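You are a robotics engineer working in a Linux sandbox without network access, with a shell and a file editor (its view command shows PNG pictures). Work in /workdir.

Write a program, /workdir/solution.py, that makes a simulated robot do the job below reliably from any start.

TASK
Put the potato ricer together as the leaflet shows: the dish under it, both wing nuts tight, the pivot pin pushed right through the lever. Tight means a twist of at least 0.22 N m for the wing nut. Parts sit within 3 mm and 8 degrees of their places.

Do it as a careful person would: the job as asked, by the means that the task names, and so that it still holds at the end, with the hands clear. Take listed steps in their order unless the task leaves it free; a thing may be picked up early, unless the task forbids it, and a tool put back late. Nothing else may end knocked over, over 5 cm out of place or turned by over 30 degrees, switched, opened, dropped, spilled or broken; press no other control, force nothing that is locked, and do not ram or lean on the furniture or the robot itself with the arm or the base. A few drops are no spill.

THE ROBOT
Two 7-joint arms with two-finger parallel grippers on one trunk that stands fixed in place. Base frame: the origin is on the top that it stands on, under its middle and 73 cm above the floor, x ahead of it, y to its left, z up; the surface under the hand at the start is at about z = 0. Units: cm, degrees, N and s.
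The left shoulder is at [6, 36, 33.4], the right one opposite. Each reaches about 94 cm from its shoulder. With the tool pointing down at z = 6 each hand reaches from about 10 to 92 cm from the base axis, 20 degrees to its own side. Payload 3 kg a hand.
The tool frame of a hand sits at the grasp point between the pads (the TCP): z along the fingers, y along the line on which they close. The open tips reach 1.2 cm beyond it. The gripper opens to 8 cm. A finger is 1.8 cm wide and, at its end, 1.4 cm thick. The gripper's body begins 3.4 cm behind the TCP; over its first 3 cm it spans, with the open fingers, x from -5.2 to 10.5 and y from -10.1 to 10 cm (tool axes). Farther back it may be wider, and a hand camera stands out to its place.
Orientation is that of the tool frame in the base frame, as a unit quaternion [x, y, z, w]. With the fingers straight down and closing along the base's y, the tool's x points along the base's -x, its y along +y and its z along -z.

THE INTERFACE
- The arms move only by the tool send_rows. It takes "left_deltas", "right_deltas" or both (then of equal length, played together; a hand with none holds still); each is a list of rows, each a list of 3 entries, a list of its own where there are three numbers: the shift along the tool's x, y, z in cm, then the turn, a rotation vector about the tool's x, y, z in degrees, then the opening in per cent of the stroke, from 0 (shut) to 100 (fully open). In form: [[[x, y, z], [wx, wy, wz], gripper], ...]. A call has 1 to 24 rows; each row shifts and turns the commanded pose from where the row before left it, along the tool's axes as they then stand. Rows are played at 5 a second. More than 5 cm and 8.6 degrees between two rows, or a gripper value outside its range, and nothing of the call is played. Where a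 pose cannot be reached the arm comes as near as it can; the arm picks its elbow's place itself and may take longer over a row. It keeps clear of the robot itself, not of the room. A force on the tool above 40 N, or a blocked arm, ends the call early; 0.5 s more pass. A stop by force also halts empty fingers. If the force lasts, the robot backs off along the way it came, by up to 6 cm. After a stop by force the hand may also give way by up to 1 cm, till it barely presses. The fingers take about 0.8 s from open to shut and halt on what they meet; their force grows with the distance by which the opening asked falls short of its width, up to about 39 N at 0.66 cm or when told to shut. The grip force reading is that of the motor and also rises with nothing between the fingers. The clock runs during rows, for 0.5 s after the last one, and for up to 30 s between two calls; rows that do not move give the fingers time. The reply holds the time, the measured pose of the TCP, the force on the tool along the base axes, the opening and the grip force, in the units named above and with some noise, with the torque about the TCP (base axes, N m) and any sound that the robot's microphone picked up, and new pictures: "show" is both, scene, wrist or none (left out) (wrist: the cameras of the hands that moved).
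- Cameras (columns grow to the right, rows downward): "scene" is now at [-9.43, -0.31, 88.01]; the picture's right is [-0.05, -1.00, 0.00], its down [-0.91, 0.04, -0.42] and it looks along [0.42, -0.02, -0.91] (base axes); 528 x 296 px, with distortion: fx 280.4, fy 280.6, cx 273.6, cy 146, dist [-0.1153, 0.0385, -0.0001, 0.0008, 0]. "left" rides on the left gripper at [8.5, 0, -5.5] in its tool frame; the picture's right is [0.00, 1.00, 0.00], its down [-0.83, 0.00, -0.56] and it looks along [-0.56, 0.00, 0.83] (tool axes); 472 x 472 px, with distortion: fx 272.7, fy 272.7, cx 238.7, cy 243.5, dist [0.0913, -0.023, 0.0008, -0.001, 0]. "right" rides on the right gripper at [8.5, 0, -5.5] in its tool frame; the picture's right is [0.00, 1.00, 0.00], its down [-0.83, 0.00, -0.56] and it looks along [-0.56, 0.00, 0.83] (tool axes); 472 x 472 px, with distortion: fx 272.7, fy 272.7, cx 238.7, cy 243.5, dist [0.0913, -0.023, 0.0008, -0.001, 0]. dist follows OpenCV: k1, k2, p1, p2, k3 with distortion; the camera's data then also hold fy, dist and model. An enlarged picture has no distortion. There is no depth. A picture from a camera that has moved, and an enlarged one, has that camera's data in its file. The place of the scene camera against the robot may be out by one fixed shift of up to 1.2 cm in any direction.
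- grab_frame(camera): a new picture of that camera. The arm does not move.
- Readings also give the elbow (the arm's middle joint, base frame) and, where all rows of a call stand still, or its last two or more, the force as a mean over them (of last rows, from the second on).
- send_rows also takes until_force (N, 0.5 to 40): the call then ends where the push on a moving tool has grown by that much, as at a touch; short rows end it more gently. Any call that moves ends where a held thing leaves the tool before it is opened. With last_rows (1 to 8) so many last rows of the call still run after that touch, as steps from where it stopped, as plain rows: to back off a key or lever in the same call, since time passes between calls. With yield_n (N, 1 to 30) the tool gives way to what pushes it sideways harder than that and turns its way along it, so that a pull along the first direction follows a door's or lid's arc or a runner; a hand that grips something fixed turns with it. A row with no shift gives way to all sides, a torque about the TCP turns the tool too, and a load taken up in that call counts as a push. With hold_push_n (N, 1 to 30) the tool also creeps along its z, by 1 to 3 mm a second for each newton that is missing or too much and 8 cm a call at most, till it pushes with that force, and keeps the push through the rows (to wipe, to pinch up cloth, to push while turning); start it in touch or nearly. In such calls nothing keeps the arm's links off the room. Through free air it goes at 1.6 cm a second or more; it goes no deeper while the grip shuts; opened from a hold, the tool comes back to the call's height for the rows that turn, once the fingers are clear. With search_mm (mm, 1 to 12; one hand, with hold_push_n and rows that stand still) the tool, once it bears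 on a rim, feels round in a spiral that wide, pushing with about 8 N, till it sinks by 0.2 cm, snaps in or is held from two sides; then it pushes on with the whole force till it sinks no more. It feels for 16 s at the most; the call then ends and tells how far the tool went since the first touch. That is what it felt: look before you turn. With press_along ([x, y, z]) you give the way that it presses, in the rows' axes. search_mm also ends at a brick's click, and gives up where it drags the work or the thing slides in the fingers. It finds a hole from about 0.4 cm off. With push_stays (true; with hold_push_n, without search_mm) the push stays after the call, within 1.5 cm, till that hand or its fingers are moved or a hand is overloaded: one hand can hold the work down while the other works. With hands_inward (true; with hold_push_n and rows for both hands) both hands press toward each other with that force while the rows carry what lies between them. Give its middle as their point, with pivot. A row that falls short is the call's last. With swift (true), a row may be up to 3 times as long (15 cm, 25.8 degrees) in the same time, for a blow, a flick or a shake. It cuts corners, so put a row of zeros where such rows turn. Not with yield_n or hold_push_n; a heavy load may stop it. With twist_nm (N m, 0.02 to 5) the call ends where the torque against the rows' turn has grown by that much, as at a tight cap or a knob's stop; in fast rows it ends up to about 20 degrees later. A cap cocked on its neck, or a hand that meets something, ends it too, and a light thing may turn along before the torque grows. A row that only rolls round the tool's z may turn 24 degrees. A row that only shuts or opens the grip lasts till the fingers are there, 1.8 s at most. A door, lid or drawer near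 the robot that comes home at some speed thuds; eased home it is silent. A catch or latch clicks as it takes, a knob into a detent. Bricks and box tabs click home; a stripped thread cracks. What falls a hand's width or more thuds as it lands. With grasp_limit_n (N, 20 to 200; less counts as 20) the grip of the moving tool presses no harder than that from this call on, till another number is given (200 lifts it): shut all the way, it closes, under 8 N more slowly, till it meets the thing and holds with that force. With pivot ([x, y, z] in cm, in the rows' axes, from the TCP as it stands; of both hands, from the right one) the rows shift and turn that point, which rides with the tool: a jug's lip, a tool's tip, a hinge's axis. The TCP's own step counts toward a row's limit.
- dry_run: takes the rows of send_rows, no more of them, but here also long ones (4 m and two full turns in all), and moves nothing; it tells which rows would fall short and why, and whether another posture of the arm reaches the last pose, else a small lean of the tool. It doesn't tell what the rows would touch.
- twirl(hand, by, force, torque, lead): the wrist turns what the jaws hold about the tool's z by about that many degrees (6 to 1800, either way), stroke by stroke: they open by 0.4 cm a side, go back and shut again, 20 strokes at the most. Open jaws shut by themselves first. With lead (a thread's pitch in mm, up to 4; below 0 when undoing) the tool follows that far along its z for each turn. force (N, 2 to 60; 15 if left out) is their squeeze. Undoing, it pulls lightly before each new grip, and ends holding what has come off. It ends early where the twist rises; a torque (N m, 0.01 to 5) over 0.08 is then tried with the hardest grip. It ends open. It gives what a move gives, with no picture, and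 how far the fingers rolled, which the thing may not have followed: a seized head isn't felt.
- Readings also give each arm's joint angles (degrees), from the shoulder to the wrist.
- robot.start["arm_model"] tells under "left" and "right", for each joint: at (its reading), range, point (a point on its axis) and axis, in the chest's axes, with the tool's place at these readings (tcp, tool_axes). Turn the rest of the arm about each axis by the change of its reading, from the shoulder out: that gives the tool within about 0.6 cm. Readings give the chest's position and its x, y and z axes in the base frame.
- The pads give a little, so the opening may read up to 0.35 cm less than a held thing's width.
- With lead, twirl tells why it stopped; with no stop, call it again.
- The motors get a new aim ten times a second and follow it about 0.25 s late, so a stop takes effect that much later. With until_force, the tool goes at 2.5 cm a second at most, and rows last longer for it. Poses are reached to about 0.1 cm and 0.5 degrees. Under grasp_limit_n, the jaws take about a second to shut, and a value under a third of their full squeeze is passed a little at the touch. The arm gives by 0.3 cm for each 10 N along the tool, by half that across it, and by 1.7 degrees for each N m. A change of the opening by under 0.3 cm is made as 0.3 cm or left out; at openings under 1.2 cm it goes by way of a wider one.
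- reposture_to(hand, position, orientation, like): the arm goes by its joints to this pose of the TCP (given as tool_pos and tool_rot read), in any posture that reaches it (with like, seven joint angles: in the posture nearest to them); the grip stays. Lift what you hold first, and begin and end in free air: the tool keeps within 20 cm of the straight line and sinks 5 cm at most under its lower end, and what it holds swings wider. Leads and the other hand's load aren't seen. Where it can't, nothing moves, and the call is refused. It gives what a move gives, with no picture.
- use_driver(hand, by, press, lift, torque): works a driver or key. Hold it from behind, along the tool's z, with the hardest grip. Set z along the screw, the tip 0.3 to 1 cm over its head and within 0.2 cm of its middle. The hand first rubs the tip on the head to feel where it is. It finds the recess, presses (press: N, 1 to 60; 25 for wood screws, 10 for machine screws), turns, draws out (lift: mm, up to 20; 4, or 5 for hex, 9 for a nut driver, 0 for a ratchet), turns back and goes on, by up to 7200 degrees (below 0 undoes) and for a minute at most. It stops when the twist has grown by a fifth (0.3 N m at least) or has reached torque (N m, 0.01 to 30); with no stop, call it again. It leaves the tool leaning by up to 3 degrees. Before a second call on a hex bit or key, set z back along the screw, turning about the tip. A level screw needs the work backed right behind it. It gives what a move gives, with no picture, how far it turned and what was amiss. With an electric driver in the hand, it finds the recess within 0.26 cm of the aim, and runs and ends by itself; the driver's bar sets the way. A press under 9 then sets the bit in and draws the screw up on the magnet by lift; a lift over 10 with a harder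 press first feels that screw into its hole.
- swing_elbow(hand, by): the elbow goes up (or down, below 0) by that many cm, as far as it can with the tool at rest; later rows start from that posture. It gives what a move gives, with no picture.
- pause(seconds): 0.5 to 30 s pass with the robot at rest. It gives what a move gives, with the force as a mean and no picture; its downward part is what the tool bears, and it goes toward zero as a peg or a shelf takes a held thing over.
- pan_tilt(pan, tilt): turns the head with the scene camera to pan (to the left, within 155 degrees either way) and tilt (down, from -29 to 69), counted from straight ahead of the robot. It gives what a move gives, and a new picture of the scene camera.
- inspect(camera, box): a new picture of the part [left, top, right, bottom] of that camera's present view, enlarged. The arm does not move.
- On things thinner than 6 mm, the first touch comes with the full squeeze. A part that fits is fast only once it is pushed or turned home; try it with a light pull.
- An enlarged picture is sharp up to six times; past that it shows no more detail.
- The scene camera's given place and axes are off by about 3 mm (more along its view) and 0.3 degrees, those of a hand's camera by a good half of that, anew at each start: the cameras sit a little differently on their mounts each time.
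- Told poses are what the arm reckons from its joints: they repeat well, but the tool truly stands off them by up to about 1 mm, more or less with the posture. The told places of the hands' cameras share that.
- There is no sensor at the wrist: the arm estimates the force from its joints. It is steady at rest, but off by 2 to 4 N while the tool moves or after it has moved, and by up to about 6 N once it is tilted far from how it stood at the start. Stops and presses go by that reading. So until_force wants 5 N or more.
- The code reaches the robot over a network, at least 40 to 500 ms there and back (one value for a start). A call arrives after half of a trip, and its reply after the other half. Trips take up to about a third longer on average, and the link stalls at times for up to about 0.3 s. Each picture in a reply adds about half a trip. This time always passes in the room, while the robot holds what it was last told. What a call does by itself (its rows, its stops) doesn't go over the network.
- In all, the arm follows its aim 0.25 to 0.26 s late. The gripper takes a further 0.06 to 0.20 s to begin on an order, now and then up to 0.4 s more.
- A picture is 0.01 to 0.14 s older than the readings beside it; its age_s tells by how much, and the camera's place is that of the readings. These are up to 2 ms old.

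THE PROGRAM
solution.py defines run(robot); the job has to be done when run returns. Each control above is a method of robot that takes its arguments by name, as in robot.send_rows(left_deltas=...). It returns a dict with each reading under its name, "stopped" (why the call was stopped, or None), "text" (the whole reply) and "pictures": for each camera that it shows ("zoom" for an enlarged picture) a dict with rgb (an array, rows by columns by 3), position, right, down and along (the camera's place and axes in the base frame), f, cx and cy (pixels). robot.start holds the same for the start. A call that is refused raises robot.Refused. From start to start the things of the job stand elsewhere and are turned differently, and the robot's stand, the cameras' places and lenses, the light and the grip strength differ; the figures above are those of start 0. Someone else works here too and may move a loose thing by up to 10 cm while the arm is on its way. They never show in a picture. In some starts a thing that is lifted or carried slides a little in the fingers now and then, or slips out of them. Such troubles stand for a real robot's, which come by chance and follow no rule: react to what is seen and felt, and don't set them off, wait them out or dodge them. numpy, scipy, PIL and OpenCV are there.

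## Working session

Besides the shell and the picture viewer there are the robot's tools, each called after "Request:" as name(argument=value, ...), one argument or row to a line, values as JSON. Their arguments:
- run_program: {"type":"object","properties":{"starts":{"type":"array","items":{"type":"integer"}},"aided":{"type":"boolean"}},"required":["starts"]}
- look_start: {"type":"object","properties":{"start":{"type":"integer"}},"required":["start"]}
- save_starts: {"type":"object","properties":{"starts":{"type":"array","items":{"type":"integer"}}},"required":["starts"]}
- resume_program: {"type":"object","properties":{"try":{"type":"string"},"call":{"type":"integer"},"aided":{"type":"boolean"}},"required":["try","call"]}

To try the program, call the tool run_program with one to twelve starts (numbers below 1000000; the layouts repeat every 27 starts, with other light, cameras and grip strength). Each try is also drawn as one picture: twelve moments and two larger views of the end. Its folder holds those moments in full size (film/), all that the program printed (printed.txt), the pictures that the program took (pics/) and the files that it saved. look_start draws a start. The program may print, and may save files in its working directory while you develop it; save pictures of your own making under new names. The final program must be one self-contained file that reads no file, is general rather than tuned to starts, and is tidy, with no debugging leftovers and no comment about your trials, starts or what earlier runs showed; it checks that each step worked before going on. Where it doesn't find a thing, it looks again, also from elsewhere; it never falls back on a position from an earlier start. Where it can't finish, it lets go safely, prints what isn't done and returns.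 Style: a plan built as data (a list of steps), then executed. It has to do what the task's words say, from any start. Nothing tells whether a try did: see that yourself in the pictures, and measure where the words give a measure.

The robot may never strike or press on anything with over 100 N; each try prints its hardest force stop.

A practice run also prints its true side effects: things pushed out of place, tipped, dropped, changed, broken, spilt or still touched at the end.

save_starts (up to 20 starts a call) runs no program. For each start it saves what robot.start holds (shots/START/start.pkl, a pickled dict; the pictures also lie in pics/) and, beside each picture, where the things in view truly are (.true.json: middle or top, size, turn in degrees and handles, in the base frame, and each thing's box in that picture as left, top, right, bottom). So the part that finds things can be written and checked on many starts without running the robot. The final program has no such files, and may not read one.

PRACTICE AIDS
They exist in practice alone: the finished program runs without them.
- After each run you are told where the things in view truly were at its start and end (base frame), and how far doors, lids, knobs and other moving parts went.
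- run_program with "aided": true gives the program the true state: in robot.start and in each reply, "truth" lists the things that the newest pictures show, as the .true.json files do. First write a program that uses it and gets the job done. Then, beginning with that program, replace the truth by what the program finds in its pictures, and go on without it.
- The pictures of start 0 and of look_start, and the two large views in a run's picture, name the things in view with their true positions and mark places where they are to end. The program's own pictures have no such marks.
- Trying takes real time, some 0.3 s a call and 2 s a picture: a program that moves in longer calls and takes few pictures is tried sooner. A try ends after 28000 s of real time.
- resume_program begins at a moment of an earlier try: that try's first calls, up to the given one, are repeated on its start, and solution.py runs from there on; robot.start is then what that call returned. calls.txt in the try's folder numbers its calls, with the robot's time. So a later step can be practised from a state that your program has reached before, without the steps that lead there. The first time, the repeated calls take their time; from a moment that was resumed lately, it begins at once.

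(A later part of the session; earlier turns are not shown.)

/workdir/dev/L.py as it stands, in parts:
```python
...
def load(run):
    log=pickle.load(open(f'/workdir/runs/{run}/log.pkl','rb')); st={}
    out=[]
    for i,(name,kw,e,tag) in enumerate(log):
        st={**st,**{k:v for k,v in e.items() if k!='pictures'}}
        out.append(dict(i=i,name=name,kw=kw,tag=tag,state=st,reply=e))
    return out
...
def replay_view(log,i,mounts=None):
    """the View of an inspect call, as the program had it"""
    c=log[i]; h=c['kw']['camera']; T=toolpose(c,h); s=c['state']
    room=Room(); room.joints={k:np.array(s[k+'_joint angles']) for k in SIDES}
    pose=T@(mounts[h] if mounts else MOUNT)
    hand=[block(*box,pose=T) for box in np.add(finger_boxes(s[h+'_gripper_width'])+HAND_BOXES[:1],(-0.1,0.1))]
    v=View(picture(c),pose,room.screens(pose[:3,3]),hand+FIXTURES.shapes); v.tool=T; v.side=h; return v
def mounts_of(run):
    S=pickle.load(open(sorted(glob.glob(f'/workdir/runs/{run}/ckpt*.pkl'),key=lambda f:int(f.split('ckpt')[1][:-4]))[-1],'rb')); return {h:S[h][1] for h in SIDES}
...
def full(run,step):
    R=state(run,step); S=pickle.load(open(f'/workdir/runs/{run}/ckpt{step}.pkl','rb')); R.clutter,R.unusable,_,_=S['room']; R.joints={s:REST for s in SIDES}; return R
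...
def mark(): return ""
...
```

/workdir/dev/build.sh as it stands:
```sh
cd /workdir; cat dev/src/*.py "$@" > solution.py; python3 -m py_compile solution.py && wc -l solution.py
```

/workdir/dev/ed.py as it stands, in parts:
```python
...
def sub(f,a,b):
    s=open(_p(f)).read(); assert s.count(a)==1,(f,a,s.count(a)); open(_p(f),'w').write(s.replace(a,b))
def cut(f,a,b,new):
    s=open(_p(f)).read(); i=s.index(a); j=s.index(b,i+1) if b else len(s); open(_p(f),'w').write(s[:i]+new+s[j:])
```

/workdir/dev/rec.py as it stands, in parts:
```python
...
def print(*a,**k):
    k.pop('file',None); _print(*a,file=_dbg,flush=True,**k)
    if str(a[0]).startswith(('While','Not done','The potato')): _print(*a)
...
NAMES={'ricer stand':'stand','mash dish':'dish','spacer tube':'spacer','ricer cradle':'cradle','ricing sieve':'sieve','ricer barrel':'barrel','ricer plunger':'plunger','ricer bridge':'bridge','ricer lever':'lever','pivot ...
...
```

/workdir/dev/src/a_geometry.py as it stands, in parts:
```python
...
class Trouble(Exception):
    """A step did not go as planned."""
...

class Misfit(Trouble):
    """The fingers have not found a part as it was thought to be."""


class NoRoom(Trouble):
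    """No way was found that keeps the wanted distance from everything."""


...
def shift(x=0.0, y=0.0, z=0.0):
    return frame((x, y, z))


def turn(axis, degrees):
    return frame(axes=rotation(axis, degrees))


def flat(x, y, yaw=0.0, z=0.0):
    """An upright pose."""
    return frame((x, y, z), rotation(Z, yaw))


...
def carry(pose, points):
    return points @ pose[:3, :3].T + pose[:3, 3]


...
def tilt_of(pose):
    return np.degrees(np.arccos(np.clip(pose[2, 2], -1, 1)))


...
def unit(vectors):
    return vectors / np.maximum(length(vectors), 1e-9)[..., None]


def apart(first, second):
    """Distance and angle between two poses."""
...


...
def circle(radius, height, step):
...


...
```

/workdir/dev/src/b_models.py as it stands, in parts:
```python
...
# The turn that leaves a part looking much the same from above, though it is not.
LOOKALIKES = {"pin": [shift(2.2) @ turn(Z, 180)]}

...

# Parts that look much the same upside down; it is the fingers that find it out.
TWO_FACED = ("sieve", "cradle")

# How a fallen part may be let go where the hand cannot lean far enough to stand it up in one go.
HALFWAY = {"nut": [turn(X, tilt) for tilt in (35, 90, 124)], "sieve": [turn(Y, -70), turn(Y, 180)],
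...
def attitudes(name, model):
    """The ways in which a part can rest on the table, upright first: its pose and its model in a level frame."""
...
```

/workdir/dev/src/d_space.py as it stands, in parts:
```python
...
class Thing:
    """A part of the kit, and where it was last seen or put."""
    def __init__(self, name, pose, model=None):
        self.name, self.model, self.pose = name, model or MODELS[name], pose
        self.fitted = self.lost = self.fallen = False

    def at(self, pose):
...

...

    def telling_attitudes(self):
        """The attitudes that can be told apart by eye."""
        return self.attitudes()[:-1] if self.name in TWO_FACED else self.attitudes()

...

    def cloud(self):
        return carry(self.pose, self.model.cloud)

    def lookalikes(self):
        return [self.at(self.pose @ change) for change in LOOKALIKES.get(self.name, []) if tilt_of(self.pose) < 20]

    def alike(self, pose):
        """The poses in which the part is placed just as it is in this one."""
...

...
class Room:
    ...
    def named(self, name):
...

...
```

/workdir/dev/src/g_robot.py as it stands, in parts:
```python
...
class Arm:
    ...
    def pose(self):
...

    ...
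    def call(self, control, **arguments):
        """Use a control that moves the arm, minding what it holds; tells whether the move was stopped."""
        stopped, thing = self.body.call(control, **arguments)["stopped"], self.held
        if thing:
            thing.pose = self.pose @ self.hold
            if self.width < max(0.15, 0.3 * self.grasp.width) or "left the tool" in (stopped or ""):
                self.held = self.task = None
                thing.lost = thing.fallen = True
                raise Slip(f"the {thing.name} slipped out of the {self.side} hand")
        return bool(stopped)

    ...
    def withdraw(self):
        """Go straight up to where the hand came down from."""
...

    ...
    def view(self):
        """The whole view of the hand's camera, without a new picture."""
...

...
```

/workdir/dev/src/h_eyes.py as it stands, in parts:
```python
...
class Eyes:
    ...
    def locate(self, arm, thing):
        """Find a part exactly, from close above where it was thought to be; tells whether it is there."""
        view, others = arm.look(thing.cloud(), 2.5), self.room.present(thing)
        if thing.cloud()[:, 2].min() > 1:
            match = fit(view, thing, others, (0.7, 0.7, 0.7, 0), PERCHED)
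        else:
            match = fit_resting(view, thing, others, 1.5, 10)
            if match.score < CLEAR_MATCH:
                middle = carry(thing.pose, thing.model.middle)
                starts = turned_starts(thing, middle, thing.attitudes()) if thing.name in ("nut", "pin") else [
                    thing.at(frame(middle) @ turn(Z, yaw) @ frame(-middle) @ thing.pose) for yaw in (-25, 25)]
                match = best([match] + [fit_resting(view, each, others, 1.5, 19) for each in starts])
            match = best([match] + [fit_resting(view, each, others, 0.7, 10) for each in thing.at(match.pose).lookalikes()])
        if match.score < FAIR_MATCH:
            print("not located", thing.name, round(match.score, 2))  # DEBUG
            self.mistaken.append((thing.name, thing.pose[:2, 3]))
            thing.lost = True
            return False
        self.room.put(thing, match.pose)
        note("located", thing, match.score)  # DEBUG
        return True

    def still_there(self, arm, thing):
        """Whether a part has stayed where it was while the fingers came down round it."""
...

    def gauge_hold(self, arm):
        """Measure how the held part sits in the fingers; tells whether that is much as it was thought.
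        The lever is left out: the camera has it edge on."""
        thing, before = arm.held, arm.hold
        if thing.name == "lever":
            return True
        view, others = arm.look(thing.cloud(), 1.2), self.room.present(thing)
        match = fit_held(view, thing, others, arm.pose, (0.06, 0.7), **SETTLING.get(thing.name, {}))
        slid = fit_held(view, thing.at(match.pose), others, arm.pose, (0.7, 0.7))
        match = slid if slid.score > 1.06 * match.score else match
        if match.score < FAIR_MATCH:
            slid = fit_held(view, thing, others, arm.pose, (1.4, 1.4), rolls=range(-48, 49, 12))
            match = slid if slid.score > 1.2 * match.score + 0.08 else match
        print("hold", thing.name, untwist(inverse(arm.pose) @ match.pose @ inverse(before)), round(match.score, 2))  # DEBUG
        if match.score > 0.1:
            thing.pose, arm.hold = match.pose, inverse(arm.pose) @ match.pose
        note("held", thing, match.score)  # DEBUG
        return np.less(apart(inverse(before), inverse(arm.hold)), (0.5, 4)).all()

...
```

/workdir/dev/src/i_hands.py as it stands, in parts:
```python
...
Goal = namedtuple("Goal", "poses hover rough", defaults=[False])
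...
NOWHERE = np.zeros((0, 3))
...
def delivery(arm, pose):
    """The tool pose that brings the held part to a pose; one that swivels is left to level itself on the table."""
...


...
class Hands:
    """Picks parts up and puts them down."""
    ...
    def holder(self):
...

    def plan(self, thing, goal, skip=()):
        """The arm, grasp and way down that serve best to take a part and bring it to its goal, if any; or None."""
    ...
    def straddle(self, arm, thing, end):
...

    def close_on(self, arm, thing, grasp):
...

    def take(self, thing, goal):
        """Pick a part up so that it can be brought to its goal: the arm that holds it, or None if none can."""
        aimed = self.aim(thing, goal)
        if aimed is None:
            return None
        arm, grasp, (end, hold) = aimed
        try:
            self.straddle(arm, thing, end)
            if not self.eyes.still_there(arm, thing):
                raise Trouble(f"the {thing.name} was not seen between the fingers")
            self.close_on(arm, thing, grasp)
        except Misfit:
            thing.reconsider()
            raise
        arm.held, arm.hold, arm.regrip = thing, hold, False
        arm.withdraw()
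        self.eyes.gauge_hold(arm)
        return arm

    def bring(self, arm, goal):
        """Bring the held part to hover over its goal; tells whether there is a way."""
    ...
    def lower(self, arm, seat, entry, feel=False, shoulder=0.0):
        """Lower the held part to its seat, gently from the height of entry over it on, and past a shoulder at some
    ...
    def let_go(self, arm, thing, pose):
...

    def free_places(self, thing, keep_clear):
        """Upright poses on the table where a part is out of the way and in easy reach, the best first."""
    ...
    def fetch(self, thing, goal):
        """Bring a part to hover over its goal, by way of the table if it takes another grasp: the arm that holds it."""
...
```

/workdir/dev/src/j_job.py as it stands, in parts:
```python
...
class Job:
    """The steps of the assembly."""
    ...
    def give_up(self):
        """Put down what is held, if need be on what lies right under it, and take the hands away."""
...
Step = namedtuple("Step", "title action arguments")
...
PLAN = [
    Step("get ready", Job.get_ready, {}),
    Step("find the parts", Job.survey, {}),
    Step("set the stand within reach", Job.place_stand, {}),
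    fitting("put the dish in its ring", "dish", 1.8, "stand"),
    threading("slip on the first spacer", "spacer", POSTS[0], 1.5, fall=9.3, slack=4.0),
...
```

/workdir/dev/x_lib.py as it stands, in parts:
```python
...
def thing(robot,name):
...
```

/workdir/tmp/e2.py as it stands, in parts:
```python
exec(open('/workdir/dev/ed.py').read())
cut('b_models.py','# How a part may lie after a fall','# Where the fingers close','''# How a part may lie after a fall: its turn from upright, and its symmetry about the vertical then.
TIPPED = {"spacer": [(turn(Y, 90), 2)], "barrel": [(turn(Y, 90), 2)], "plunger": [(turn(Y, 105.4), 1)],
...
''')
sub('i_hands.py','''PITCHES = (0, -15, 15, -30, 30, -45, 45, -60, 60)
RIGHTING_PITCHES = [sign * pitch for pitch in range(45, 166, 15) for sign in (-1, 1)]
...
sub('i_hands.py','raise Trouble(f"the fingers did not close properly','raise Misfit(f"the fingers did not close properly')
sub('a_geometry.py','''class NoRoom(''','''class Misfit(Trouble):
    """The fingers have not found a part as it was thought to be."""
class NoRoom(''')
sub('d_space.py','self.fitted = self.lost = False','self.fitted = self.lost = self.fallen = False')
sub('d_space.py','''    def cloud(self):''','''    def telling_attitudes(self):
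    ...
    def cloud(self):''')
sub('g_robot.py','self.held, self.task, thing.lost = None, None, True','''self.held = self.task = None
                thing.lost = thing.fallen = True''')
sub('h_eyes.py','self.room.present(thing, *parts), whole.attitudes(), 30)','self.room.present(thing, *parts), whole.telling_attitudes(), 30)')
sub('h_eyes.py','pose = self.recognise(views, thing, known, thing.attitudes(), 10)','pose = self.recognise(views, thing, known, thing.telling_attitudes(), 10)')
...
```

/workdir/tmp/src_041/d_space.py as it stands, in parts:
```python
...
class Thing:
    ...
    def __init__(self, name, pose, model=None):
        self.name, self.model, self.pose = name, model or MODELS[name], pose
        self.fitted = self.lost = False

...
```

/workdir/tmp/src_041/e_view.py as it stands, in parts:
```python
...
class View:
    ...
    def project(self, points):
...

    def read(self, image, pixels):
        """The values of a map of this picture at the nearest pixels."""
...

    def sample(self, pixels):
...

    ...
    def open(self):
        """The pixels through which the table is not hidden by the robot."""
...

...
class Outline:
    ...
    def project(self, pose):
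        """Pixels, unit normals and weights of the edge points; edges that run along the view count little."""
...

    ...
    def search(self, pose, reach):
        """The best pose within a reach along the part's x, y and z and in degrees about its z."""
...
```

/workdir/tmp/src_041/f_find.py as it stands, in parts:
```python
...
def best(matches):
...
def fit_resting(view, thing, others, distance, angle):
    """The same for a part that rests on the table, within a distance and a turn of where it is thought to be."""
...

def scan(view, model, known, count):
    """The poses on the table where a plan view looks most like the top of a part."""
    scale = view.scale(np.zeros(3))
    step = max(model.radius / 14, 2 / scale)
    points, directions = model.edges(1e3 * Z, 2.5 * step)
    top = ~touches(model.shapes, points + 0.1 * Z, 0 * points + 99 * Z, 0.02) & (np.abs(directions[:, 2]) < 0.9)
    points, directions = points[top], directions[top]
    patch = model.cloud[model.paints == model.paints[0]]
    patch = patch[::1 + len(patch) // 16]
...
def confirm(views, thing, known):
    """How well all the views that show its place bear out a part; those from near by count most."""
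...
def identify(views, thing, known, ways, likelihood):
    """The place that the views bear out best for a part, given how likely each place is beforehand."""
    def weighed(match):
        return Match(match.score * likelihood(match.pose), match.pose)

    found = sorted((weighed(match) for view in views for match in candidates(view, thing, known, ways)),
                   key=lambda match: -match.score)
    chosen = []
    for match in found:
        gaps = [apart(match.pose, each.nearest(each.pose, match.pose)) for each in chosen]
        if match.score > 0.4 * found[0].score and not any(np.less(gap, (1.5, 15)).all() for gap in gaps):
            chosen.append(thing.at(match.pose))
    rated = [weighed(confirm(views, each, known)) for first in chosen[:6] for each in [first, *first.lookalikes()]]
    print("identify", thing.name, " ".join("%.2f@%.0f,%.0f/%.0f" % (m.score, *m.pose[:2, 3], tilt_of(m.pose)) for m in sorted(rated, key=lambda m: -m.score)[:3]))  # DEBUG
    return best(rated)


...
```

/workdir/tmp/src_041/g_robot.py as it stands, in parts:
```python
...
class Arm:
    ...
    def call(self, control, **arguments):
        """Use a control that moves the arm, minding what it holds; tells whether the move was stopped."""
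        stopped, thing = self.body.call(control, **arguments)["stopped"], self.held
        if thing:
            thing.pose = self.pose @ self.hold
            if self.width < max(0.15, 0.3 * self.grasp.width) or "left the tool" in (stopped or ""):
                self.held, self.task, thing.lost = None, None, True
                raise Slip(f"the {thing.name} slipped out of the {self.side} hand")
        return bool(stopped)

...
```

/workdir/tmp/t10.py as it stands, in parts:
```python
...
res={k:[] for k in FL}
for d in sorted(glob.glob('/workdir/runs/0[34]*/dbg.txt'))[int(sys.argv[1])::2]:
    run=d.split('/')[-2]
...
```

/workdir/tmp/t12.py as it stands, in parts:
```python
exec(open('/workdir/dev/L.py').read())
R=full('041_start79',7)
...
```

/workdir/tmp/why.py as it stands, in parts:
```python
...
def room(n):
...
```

```bash
cd /workdir; sed -n '/== 2/,$p' runs/042_start1/dbg.txt | grep -v "^plan .* None" | cut -c1-170; echo ------; sed -n '/== 2/,$p' runs/042_start3/dbg.txt | grep -v "^plan .* None"| cut -c1-170
```

```text
== 2 flip sieve 45.1 #60 cpu 39
no flip sieve
== 3 fetch sieve 45.1 #60 cpu 88
plan sieve left 8.4 0.0
   located sieve 0.75 err [ 0.04 -0.06  0.  ]  tilt 0.0/0 #65 cpu 93
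there sieve [-0.02  0.04  0.09 -0.52 -0.07  0.01] 0.73 #68 cpu 94
grip sieve 0.34 20.1
   #70 send_rows stopped in row 6 (left hand): the held thing left the tool; the commanded pose is now the  
While trying to fetch sieve: the sieve slipped out of the left hand.
identify sieve 0.30@35,-13/0
   located sieve 0.78 err [0.02 0.04 0.  ]  tilt 0.0/0 #84 cpu 104
plan sieve left 8.4 0.0
   located sieve 0.75 err [-0.01 -0.03  0.  ]  tilt 0.0/0 #89 cpu 110
there sieve [-0.02  0.02  0.11  0.22 -0.   -0.01] 0.74 #92 cpu 110
grip sieve 0.34 20.3
hold sieve [-0.    0.01  0.    0.21 -0.   -0.07] 0.72
   held sieve 0.72 err [-0.01 -0.06  0.04]  tilt 0.2/0 #95 cpu 111
hold sieve [-0.   -0.01 -0.   -0.35 -0.   -0.13] 0.73
   held sieve 0.73 err [ 0.06 -0.07  0.11]  tilt 0.4/1 #98 cpu 113
lower sieve -0.01 [-0.01 -0.06 -0.01] [-1.7, 0.0, 4.0] #100 cpu 113
fetched sieve #102 cpu 113
   located sieve 0.72 err [-0.02 -0.07  0.  ]  tilt 0.0/0 #106 cpu 114
== 4 flip cradle 159.2 #106 cpu 114
plan cradle left 21.4 8.0
   located cradle 0.87 err [-0.04 -0.02  0.  ] yaw 0.3 tilt 0.0/0 #109 cpu 117
there cradle [ 0.03 -0.01  0.14  0.07  0.13  0.01] 0.83 #112 cpu 117
grip cradle 2.65 19.6
   #114 send_rows stopped in row 8 (left hand): the held thing left the tool; the commanded pose is now the  
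While trying to flip cradle: the cradle slipped out of the left hand.
identify cradle 0.67@34,3/0
   located cradle 0.89 err [-0.04 -0.    0.  ] yaw 0.1 tilt 0.0/0 #127 cpu 120
plan cradle left 20.8 8.0
   located cradle 0.86 err [-0.04  0.03  0.  ] yaw 0.1 tilt 0.0/0 #130 cpu 123
there cradle [-0.01 -0.    0.18  0.02  0.12  0.04] 0.82 #133 cpu 124
grip cradle 2.65 19.8
hold cradle [  0.38  -0.02   0.82   0.13 -56.28   0.09] 0.82
   held cradle 0.82 err [-0.06 -0.33  7.12] yaw 0.3 tilt 56.2/57 #136 cpu 154
lower cradle -0.25 [-0.01 -0.   -0.25] [2.4, 0.3, -0.2] #141 cpu 155
flipped cradle [34.  2.] #144 cpu 155
== 5 fetch cradle 245.3 #144 cpu 155
identify cradle 0.52@34,1/0
   located cradle 0.56 err [0.08 0.09 0.  ] yaw 0.3 tilt 0.0/180 #157 cpu 158
plan cradle right 5.5 0.0
   located cradle 0.50 err [ 0.05 -0.04  0.  ] yaw 0.1 tilt 0.0/180 #161 cpu 160
there cradle [-0.02  0.    0.14  0.45 -0.39  0.  ] 0.41 #164 cpu 160
grip cradle 1.46 20.2
While trying to fetch cradle: the fingers did not close properly on the cradle.
plan cradle right 166.3 162.0
plan cradle left 218.4 200.0
   located cradle 0.89 [33.7   0.88  0.97] 59.4 tilt 180.0 #172 cpu 164
there cradle [ 0.07  0.01 -0.09 -0.11  0.05 -0.03] 0.89 #175 cpu 164
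grip cradle 2.65 19.6
hold cradle [ 0.08  0.12 -0.16 -0.37 -1.83 -1.35] 0.14
   held cradle 0.14 err [-2.57 -4.35 15.29] yaw 1.2 tilt 178.0/109 #178 cpu 189
lower cradle -0.25 [ 0.04  0.04 -0.25] [1.9, -1.5, -1.0] #183 cpu 190
aside cradle [34.  2.] 60 #185 cpu 190
identify cradle 0.63@34,2/0
   located cradle 0.84 err [0.1  0.01 0.  ] yaw 0.1 tilt 0.0/0 #201 cpu 193
plan cradle right 9.3 0.0
   located cradle 0.87 err [ 0.04 -0.05  0.  ] yaw 0.0 tilt 0.0/0 #204 cpu 195
   #206 send_rows stopped in row 11 (right hand): the force on the tool changed by as much as was asked; the 
While trying to fetch cradle: the fingers met something on the way to the cradle.
plan cradle right 166.2 162.0
plan cradle right 228.2 200.0
not located cradle 0.05
identify cradle 0.52@28,4/0
   located cradle 0.82 err [0.1 0.1 0. ] yaw -0.2 tilt 0.0/0 #225 cpu 202
plan cradle right 8.4 0.0
   located cradle 0.85 err [0.06 0.01 0.  ] yaw -0.3 tilt 0.0/0 #228 cpu 205
there cradle [-0.01 -0.02  0.15  0.34 -0.45 -0.14] 0.75 #231 cpu 206
grip cradle 0.75 20.0
hold cradle [ 0.08 -0.01 -0.09  0.18 -0.11  0.18] 0.79
   held cradle 0.79 err [0.01 0.01 0.25] yaw -0.5 tilt 0.5/1 #234 cpu 211
hold cradle [-0.    0.01 -0.01  0.62 -0.01  0.16] 0.82
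   held cradle 0.82 err [ 0.04 -0.28  7.47] yaw -0.3 tilt 60.0/60 #238 cpu 216
lower cradle -0.1 [ 0.03 -0.05 -0.1 ] [3.5, -3.0, 4.4] #240 cpu 216
aside cradle [34.  2.] 60 #242 cpu 216
identify cradle 0.41@34,1/0
   located cradle 0.91 err [0.03 0.13 0.  ] yaw 0.1 tilt 0.0/0 #256 cpu 219
plan cradle right 11.7 0.0
   located cradle 0.87 err [ 0.08 -0.    0.  ] yaw 0.2 tilt 0.0/0 #260 cpu 220
there cradle [ 0.   -0.03  0.16 -0.27 -0.64  0.16] 0.78 #263 cpu 220
grip cradle 1.48 19.5
While trying to fetch cradle: the fingers did not close properly on the cradle.
plan cradle right 166.9 162.0
plan cradle right 178.3 162.0
   located cradle 0.73 err [0.03 0.08 0.97] yaw -0.2 tilt 180.0/0 #270 cpu 225
there cradle [-0.05  0.01 -0.1   0.05 -0.18  0.08] 0.69 #273 cpu 225
grip cradle 2.65 20.3
hold cradle [ -1.15   0.04   0.33   0.21 -56.56  -0.04] 0.42
   held cradle 0.42 err [-0.02  0.3   7.77] yaw 0.1 tilt 123.2/63 #276 cpu 240
lower cradle -0.22 [ 0.    0.1  -0.22] [2.8, -1.1, -0.8] #280 cpu 240
aside cradle [34.  0.] 60 #282 cpu 240
identify cradle 0.32@34,0/0
   located cradle 0.63 err [-0.   -0.08  0.  ] yaw 0.2 tilt 0.0/180 #298 cpu 244
plan cradle left 11.2 0.0
   located cradle 0.52 err [0.05 0.01 0.  ] yaw 0.3 tilt 0.0/180 #301 cpu 246
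there cradle [-0.   -0.01  0.09  0.01  0.37  0.26] 0.48 #304 cpu 246
grip cradle 1.48 20.3
While trying to fetch cradle: the fingers did not close properly on the cradle.
plan cradle right 167.5 162.0
plan cradle right 223.8 200.0
   located cradle 0.89 [34.6   0.29  0.97] 59.3 tilt 180.0 #313 cpu 250
there cradle [-0.02 -0.02 -0.13  0.06  0.18  0.1 ] 0.9 #316 cpu 250
grip cradle 2.65 20.0
hold cradle [  0.46  -0.01   0.83  -0.   -59.62  -0.23] 0.78
   held cradle 0.78 err [-0.24 -0.36  7.87] yaw 0.1 tilt 120.6/120 #319 cpu 275
lower cradle -0.26 [-0.03 -0.01 -0.26] [4.7, -3.4, 0.5] #324 cpu 275
aside cradle [34.  0.] 60 #326 cpu 275
identify cradle 0.65@34,-0/0
   located cradle 0.89 err [-0.03 -0.03  0.  ] yaw -0.3 tilt 0.0/0 #342 cpu 278
plan cradle left 11.5 6.25
   located cradle 0.84 err [ 0.01 -0.03  0.  ] yaw -0.3 tilt 0.0/0 #345 cpu 280
there cradle [ 0.05  0.01  0.1  -0.22  0.31 -0.04] 0.79 #348 cpu 281
grip cradle 0.73 19.9
hold cradle [-0.   -0.01 -0.03 -0.06 -0.3   1.21] 0.78
   held cradle 0.78 err [-0.06  0.01  0.28] yaw -0.6 tilt 0.4/1 #351 cpu 288
hold cradle [ 0.01 -0.   -0.   -0.33  0.04  0.  ] 0.78
   held cradle 0.78 err [0.   0.08 0.25] yaw 0.1 tilt 0.1/1 #354 cpu 297
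   #356 send_rows stopped in row 9 (left hand): the force on the tool changed by as much as was asked; the c 
lower cradle 0.09 [ 0.04 -0.05  0.09] [0.4, -1.4, 0.8] #356 cpu 297
fetched cradle #358 cpu 297
   located cradle 0.86 err [-0.04 -0.04  0.  ] yaw -0.3 tilt 0.0/0 #362 cpu 298
== 6 flip dish 672.5 #362 cpu 298
no flip dish
== 7 fetch dish 672.5 #362 cpu 337
plan dish left 10.6 2.0
   located dish 0.65 err [-0.03  0.06  0.  ]  tilt 0.0/0 #365 cpu 344
there dish [ 0.02 -0.03  0.04 -0.15  0.2   0.  ] 0.66 #368 cpu 345
grip dish 0.47 20.5
hold dish [ 0.03  0.16 -0.01 -0.69  0.28  1.37] 0.63
   held dish 0.63 err [-0.08  0.    0.04]  tilt 0.6/1 #371 cpu 346
hold dish [-0.04  0.01 -0.07 -0.43  0.24  0.61] 0.6
   held dish 0.60 err [-0.01  0.05  0.14]  tilt 0.4/1 #374 cpu 347
   #376 send_rows stopped in row 9 (left hand): the force on the tool changed by as much as was asked; the c 
lower dish -0.05 [ 0.05  0.01 -0.05] [0.5, -2.4, 1.7] #376 cpu 347
fetched dish #378 cpu 347
   located dish 0.73 err [ 0.02 -0.04  0.  ]  tilt 0.0/0 #382 cpu 348
The potato ricer is put together.
------
== 2 flip sieve 48.1 #62 cpu 40
no flip sieve
== 3 fetch sieve 48.1 #62 cpu 75
plan sieve left 10.7 0.0
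   located sieve 0.74 err [-0.02  0.02  0.  ]  tilt 0.0/0 #67 cpu 80
there sieve [-0.    0.01  0.05  0.46  0.09 -0.  ] 0.75 #70 cpu 80
grip sieve 0.29 43.0
hold sieve [ 0.01 -0.01  0.01 -0.28  0.02 -0.38] 0.68
   held sieve 0.68 err [ 0.03 -0.02  0.03]  tilt 0.5/0 #73 cpu 81
hold sieve [0.01 0.   0.02 0.01 0.22 0.3 ] 0.73
   held sieve 0.73 err [ 0.05 -0.07  0.09]  tilt 0.6/1 #76 cpu 83
   #78 send_rows stopped in row 9 (left hand): the force on the tool changed by as much as was asked; the c 
lower sieve 0.01 [0.02 0.01 0.01] [-1.2, -0.4, -0.3] #78 cpu 83
fetched sieve #80 cpu 83
   located sieve 0.70 err [-0.1   0.03  0.  ]  tilt 0.0/0 #84 cpu 84
== 4 flip cradle 119.7 #84 cpu 84
plan cradle left 25.6 8.0
   located cradle 0.88 err [-0.09  0.06  0.  ] yaw -0.0 tilt 0.0/0 #87 cpu 86
there cradle [-0.   -0.04  0.12  0.08 -0.1   0.04] 0.83 #90 cpu 87
grip cradle 2.61 43.3
hold cradle [-0.02 -0.   -0.02 -0.11  0.81  0.48] 0.8
   held cradle 0.80 err [-0.06  0.04  0.11] yaw 0.6 tilt 0.9/0 #93 cpu 103
lower cradle -0.15 [-0.03 -0.03 -0.15] [-1.0, 0.0, 3.0] #98 cpu 103
flipped cradle [30.  4.] #101 cpu 103
== 5 fetch cradle 168.4 #101 cpu 103
identify cradle 0.54@30,2/0
   located cradle 0.56 err [-0.13 -0.06  0.  ] yaw -0.0 tilt 0.0/180 #115 cpu 107
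plan cradle right 5.3 0.0
   located cradle 0.47 err [-0.06  0.    0.  ] yaw -0.2 tilt 0.0/180 #118 cpu 108
there cradle [-0.05 -0.03  0.09  0.07 -0.58 -0.06] 0.46 #121 cpu 109
grip cradle 1.45 42.6
While trying to fetch cradle: the fingers did not close properly on the cradle.
plan cradle right 167.5 162.0
plan cradle right 177.3 162.0
   located cradle 0.88 [30.65  2.48  0.97] 95.6 tilt 180.0 #128 cpu 113
there cradle [-0.01  0.01 -0.14  0.04  0.13 -0.07] 0.85 #131 cpu 113
grip cradle 2.61 43.3
hold cradle [-0.05 -0.01 -0.05 -0.36  1.1  -0.05] 0.8
   held cradle 0.80 err [-0.03  0.05  1.06] yaw 0.2 tilt 179.2/180 #134 cpu 121
lower cradle -0.09 [ 0.02 -0.01 -0.09] [4.5, 0.2, 3.0] #138 cpu 121
   #140 send_rows  right hand out of reach, approached as far as the arm can: row 4 (row 4: the arm is stretched; short by 0.6 cm and 0.0 degrees)
aside cradle [30.  4.] 60 #140 cpu 121
identify cradle 0.66@30,5/0
   located cradle 0.89 err [-0.06  0.11  0.  ] yaw 0.5 tilt 0.0/0 #156 cpu 124
plan cradle left 8.3 0.0
   located cradle 0.84 err [0.03 0.12 0.  ] yaw 0.5 tilt 0.0/0 #159 cpu 126
there cradle [-0.02 -0.01  0.1   0.44  0.26  0.17] 0.82 #162 cpu 126
grip cradle 0.72 43.1
hold cradle [ 0.    0.01 -0.01  0.6   0.15  0.71] 0.77
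   held cradle 0.77 err [0.04 0.06 0.04] yaw 0.7 tilt 0.8/0 #165 cpu 131
hold cradle [-0.   -0.01 -0.02 -0.31 -0.03  0.01] 0.82
   held cradle 0.82 err [0.1  0.1  0.17] yaw -0.1 tilt 0.3/1 #168 cpu 136
   #170 send_rows stopped in row 9 (left hand): the force on the tool changed by as much as was asked; the c 
lower cradle 0.05 [ 0.12 -0.1   0.05] [-0.3, 2.0, 0.5] #170 cpu 136
fetched cradle #172 cpu 136
   located cradle 0.87 err [-0.01 -0.04  0.  ] yaw 0.4 tilt 0.0/0 #176 cpu 137
== 6 flip dish 300.1 #176 cpu 137
no flip dish
== 7 fetch dish 300.1 #176 cpu 180
plan dish left 7.2 0.0
   located dish 0.68 err [0.02 0.14 0.  ]  tilt 0.0/0 #179 cpu 184
there dish [-0.   -0.11  0.08 -0.21  0.51 -0.01] 0.71 #182 cpu 184
grip dish 0.38 43.2
hold dish [ 0.05  0.16  0.05 -0.95 -0.66  0.15] 0.7
   held dish 0.70 err [ 0.01 -0.    0.27]  tilt 1.5/2 #185 cpu 185
hold dish [-0.01 -0.   -0.02 -0.03  0.36  0.41] 0.73
   held dish 0.73 err [0.11 0.01 0.17]  tilt 0.4/1 #189 cpu 187
   #191 send_rows stopped in row 9 (left hand): the force on the tool changed by as much as was asked; the c 
lower dish 0.04 [ 0.06 -0.02  0.04] [0.6, -0.3, -0.2] #191 cpu 187
fetched dish #193 cpu 187
   located dish 0.69 err [-0.07  0.07  0.  ]  tilt 0.0/0 #197 cpu 188
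The potato ricer is put together.
```

```bash
cd /workdir && cat > tmp/t14.py <<'EOF'
exec(open('/workdir/dev/L.py').read())
import re
def ripple(view,pose,radius):
    shades=np.log(view.sample(view.project(carry(pose,circle(radius,0.3*(pose[2,2]>0),0.12)[None,:,:3]))).sum(-1)+30)
    return np.abs(np.diff(shades)).mean()
res={'sieve':[],'cradle':[]}
for d in sorted(glob.glob('/workdir/runs/0[34]*/dbg.txt'))[int(sys.argv[1])::2]:
    run=d.split('/')[-2]
    if run<'035' or not os.path.exists(d[:-7]+'log.pkl') or not glob.glob(d[:-7]+'ckpt*'): continue
    L=open(d).read().split('\n'); log=None
    for name in res:
        for i in [int(re.search(r'#(\d+)',l).group(1)) for l in L if l.startswith('   located '+name)]:
            if log is None: log=load(run); M=mounts_of(run)
            c=[t for t in log[i]['reply'].get('truth') or [] if NAMES.get(t['name'])==name]
            if not c or c[0]['centre'][2]>2: continue
            c=c[0]
            v=replay_view(log,i,M); t=Thing(name,flat(*c['centre'][:2],c['yaw']))
            m=fit_resting(v,t,[],1,5); F=t.attitudes()[-1][0]
            ang=np.degrees(np.arccos(unit(v.eye-t.pose[:3,3])[2]))
            if name=='sieve':
                a,b=[ripple(v,p,2.68)-ripple(v,p,3.05) for p in (m.pose,m.pose@F)]
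            else: a,b=m.score,fit_resting(v,t.at(m.pose@F),[],.7,10).score
            res[name].append('%s%.2f,%.2f/%.0f'%('*' if c['tilt']>90 else '',a,b,ang))
for k in res: print(k,' '.join(res[k]))
EOF
python3 tmp/t14.py 0 & python3 tmp/t14.py 1; wait
```

```text
sieve 0.47,-0.01/27 0.33,0.01/35 0.37,0.03/35 0.45,0.01/35 0.42,0.01/35 0.44,0.01/35 0.32,0.00/35 0.31,0.01/36 0.39,0.01/35 0.46,-0.01/35 0.57,0.06/4 0.35,-0.01/37 *0.04,0.73/11 *0.04,0.59/36 *-0.01,0.45/35 *0.05,0.48/36 *0.03,0.57/36 *0.03,0.40/36 *0.02,0.33/36 *0.04,0.42/36 0.33,0.02/35 0.51,0.02/35 0.51,0.04/22
cradle 0.87,0.66/37 0.86,0.54/37 0.85,0.70/37 0.84,0.72/37 0.84,0.71/37 0.81,0.67/36 0.86,0.66/36 0.86,0.69/37 0.85,0.51/38 0.86,0.67/37 0.84,0.66/37 0.84,0.69/37 0.90,0.78/19 0.83,0.66/37 0.82,0.63/37 0.83,0.65/37 0.80,0.64/37 0.83,0.61/38 0.87,0.67/37 0.84,0.67/37 0.88,0.70/9 *0.56,0.83/22 *0.47,0.80/37 0.89,0.75/22 0.84,0.66/37 0.87,0.72/22
sieve 0.42,0.02/35 0.45,-0.00/35 0.37,0.00/36 0.46,0.01/35 0.39,0.00/36 0.40,0.00/35 0.37,-0.01/36 0.45,-0.01/35 0.35,0.01/35 0.52,-0.01/35 0.45,0.00/35 0.54,-0.01/1 0.45,-0.02/35 0.47,-0.03/35 0.49,0.02/35 0.45,0.01/19 0.49,0.04/35 0.50,0.07/24
cradle 0.82,0.65/37 0.85,0.59/37 0.82,0.66/38 0.85,0.55/37 0.87,0.56/37 0.86,0.67/38 0.85,0.67/37 0.83,0.61/37 0.83,0.68/37 0.87,0.43/37 0.85,0.63/37 0.84,0.61/37 0.86,0.49/36 0.83,0.63/38 0.84,0.68/37 0.89,0.75/18 0.87,0.69/37 0.87,0.68/37 0.87,0.69/38 0.86,0.67/37 0.82,0.41/36 0.85,0.66/43 0.89,0.76/20 0.78,0.60/37 0.81,0.64/37 0.87,0.71/8 0.89,0.75/19 0.87,0.71/9 *0.56,0.83/19 *0.50,0.83/37 0.84,0.70/19 0.87,0.52/37 0.82,0.66/24 0.85,0.67/36 0.91,0.82/6 0.87,0.69/37 0.88,0.73/17 *0.63,0.89/19 *0.52,0.86/36 0.89,0.76/19 0.84,0.66/36 0.86,0.73/22
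```

```bash
cd /workdir && cat > tmp/e3.py <<'EOF'
exec(open('/workdir/dev/ed.py').read())
sub('b_models.py','''# Parts that look much the same upside down; it is the fingers that find it out.
TWO_FACED = ("sieve", "cradle")

''','')
sub('b_models.py','''LOOKALIKES = {"pin": [shift(2.2) @ turn(Z, 180)]}''','''LOOKALIKES = {"pin": [shift(2.2) @ turn(Z, 180)], "sieve": [shift(z=1.97) @ turn(X, 180)],
              "cradle": [shift(z=0.97) @ turn(X, 180)], "dish": [shift(z=4.3) @ turn(X, 180)]}''')
cut('i_hands.py','        try:\n            self.straddle(arm, thing, end)','        arm.held, arm.hold','''        self.straddle(arm, thing, end)
        if not self.eyes.still_there(arm, thing):
            raise Trouble(f"the {thing.name} was not seen between the fingers")
        self.close_on(arm, thing, grasp)
''')
s=open('/workdir/dev/src/i_hands.py').read().replace('Misfit','Trouble'); open('/workdir/dev/src/i_hands.py','w').write(s)
cut('a_geometry.py','class Misfit(','class NoRoom(','')
sub('d_space.py','self.fitted = self.lost = self.fallen = False','self.fitted = self.lost = False')
cut('d_space.py','    def telling_attitudes','    def cloud(self):','')
sub('d_space.py','''        return [self.at(self.pose @ change) for change in LOOKALIKES.get(self.name, []) if tilt_of(self.pose) < 20]''',
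'''        return [self.at(self.pose @ change) for change in LOOKALIKES.get(self.name, []) if abs(self.pose[2, 2]) > 0.9]''')
sub('g_robot.py','''self.held = self.task = None
                thing.lost = thing.fallen = True''','self.held, self.task, thing.lost = None, None, True')
s=open('/workdir/dev/src/h_eyes.py').read().replace('telling_attitudes','attitudes'); open('/workdir/dev/src/h_eyes.py','w').write(s)
sub('h_eyes.py','''            match = best([match] + [fit_resting(view, each, others, 0.7, 10) for each in thing.at(match.pose).lookalikes()])
''','''            rivals = [fit_resting(view, each, others, 1, 10) for each in thing.at(match.pose).lookalikes()]
            match = max([match] + rivals, key=lambda each: each.score + perforation(view, thing.at(each.pose)))
''')
sub('f_find.py','''def scan(view''','''def perforation(view, thing):
    """How clearly a picture has the outermost ring of the sieve's holes in its place, with plain floor round it."""
    def ripple(radius):
        ring = carry(thing.pose, circle(radius, 0.3 * (thing.pose[2, 2] > 0), 0.12)[None, :, :3])
        return np.abs(np.diff(np.log(view.sample(view.project(ring)).sum(-1) + 30))).mean()

    return ripple(2.68) - ripple(3.05) if thing.name == "sieve" else 0


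def scan(view''')
sub('f_find.py','''    rated = [weighed(confirm(views, each, known)) for first in chosen[:6] for each in [first, *first.lookalikes()]]''',
'''    rivals = [each for first in chosen[:6] for each in first.lookalikes() if tilt_of(each.pose) < 20]
    rated = [weighed(confirm(views, each, known)) for each in chosen[:6] + rivals]''')
EOF
python3 tmp/e3.py
cat > tmp/flip.py <<'EOF'

def t_flip(job,name,tilt):
    H=job.hands; t=job.room.named(name)[0]
    for place in H.free_places(t,NOWHERE):
        leant=shift(z=4-carry(turn(Y,-tilt),t.model.cloud)[:,2].min())@turn(Y,-tilt)
        poses=[place@turn(Z,y)@leant@turn(Z,s) for y in range(0,360,30) for s in (0,180,20,160,-20,200)]
        goal=Goal(poses,6.,False); arm=H.holder() or H.take(t,goal)
        if arm and H.bring(arm,goal):
            place=min(poses,key=lambda pose: apart(delivery(arm,pose),arm.pose)[1])
            H.lower(arm,place,1.5); H.let_go(arm,t,place); arm.withdraw(); t.lost=True; print('flipped',name,place[:2,3],mark()); return
    print('no flip',name)
def t_fetch(job,name):
    H=job.hands; t=job.room.named(name)[0]
    place=H.free_places(t,NOWHERE)[0]
    arm=H.fetch(t,Goal(t.alike(place),6.)); H.lower(arm,place,1.5); H.let_go(arm,t,place); print('fetched',name,mark())
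PLAN[2:]=[s for n,a in (('sieve',118),('dish',122)) for s in (Step('flip '+n,t_flip,dict(name=n,tilt=a)),Step('fetch '+n,t_fetch,dict(name=n)))]
_perform=Job.perform
def _p(self,step):
    try: _perform(self,step)
    except Trouble: self.give_up()
Job.perform=_p
EOF
cat > tmp/t15.py <<'EOF'
exec(open('/workdir/dev/L.py').read())
for run in ('042_start1','042_start3'):
  R=full(run,2); H=Hands(R,{},None)
  for name,tilt in (('sieve',118),('dish',122)):
    t=R.named(name)[0]
    for place in H.free_places(t,NOWHERE)[:3]:
        leant=shift(z=4-carry(turn(Y,-tilt),t.model.cloud)[:,2].min())@turn(Y,-tilt)
        poses=[place@turn(Z,y)@leant@turn(Z,s) for y in range(0,360,30) for s in (0,180,20,160,-20,200)]
        if H.plan(t,Goal(poses,6.,False)): break
EOF
python3 tmp/t15.py
```

```text
plan sieve left 33.1 8.0
plan dish left 22.2 8.0
plan sieve left 35.1 8.0
plan dish left 25.6 8.0
```

```bash
cd /workdir && bash dev/build.sh dev/rec.py tmp/flip.py
```

```text
2397 solution.py
```

Request:
run_program(
  starts=[1,3],
  aided=true,
)

```text
start 1: the program ran to its end; ended at 387 s after 225 calls; force stops 0; side effects: none; picture: runs/043_start1/film.png
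truly, at the start (base frame, cm): ricer stand middle [21.9, -23.8, 9.2], turned -95.0 degrees; mash dish middle [14.4, -2.2, 2.2], turned -111.0 degrees; spacer tube middle [9.2, 11.3, 2.8], turned -101.0 degrees; spacer tube middle [15.0, 12.1, 2.8], turned -61.0 degrees; ricer cradle middle [34.0, 2.7, 0.5], turned -93.0 degrees; ricing sieve middle [34.7, -13.4, 1.0], turned -91.0 degrees; ricer barrel middle [38.7, -26.5, 3.0], turned -105.0 degrees; ricer plunger middle [35.3, -38.4, 5.5], turned -79.0 degrees; ricer lever middle [21.9, -60.6, 0.9], turned -113.0 degrees; pivot pin middle [31.9, -50.3, 1.0], turned -66.0 degrees; wing nut middle [14.2, 17.7, 1.0], turned -98.0 degrees; wing nut middle [37.1, -48.9, 1.0], turned -78.0 degrees; ricer leaflet middle [54.8, -20.0, 13.3], turned -91.0 degrees
truly, at the end (base frame, cm): ricer stand middle [21.9, -23.8, 9.2], turned -95.0 degrees; mash dish middle [25.9, 18.0, 2.2], turned 109.0 degrees; spacer tube middle [9.2, 11.3, 2.8], turned -101.0 degrees; spacer tube middle [15.0, 12.1, 2.8], turned -61.0 degrees; ricer cradle middle [34.0, 2.7, 0.5], turned -93.0 degrees; ricing sieve middle [40.0, 22.0, 1.0], turned 52.0 degrees; ricer barrel middle [38.7, -26.5, 3.0], turned -105.0 degrees; ricer plunger middle [35.3, -38.4, 5.5], turned -79.0 degrees; ricer bridge middle [21.1, -44.4, 2.4], turned -92.0 degrees; wing nut middle [14.2, 17.7, 1.0], turned -98.0 degrees; wing nut middle [37.1, -48.9, 1.0], turned -78.0 degrees; ricer leaflet middle [54.8, -20.0, 13.3], turned -91.0 degrees
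The potato ricer is put together.

start 3: the program ran to its end; ended at 302 s after 179 calls; force stops 0; side effects: none; picture: runs/043_start3/film.png
truly, at the start (base frame, cm): ricer stand middle [21.4, -32.8, 9.2], turned -74.0 degrees; mash dish middle [19.0, -14.8, 2.2], turned -86.0 degrees; spacer tube middle [2.4, -7.7, 2.8], turned -89.0 degrees; spacer tube middle [18.7, -4.8, 2.8], turned -96.0 degrees; ricer cradle middle [32.6, -10.8, 0.5], turned -88.0 degrees; ricing sieve middle [35.4, -26.2, 1.0], turned -91.0 degrees; ricer barrel middle [36.6, -37.0, 3.0], turned -101.0 degrees; ricer plunger middle [36.6, -48.0, 5.5], turned -88.0 degrees; ricer lever middle [23.1, -71.1, 0.9], turned -84.0 degrees; pivot pin middle [34.6, -57.8, 1.0], turned -58.0 degrees; wing nut middle [16.2, 9.2, 1.0], turned -70.0 degrees; wing nut middle [40.2, -61.9, 1.0], turned -44.0 degrees; ricer leaflet middle [53.4, -33.8, 13.3], turned -87.0 degrees
truly, at the end (base frame, cm): ricer stand middle [21.4, -32.8, 9.2], turned -74.0 degrees; mash dish middle [46.1, 0.0, 2.2], turned 147.0 degrees; spacer tube middle [2.4, -7.7, 2.8], turned -89.0 degrees; spacer tube middle [18.7, -4.8, 2.8], turned -96.0 degrees; ricer cradle middle [32.6, -10.8, 0.5], turned -88.0 degrees; ricing sieve middle [36.1, 16.0, 1.0], turned -117.0 degrees; ricer barrel middle [36.6, -37.0, 3.0], turned -101.0 degrees; ricer plunger middle [36.6, -48.0, 5.5], turned -88.0 degrees; ricer lever middle [23.1, -71.1, 0.9], turned -84.0 degrees; ricer leaflet middle [53.4, -33.8, 13.3], turned -87.0 degrees
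The potato ricer is put together.
```

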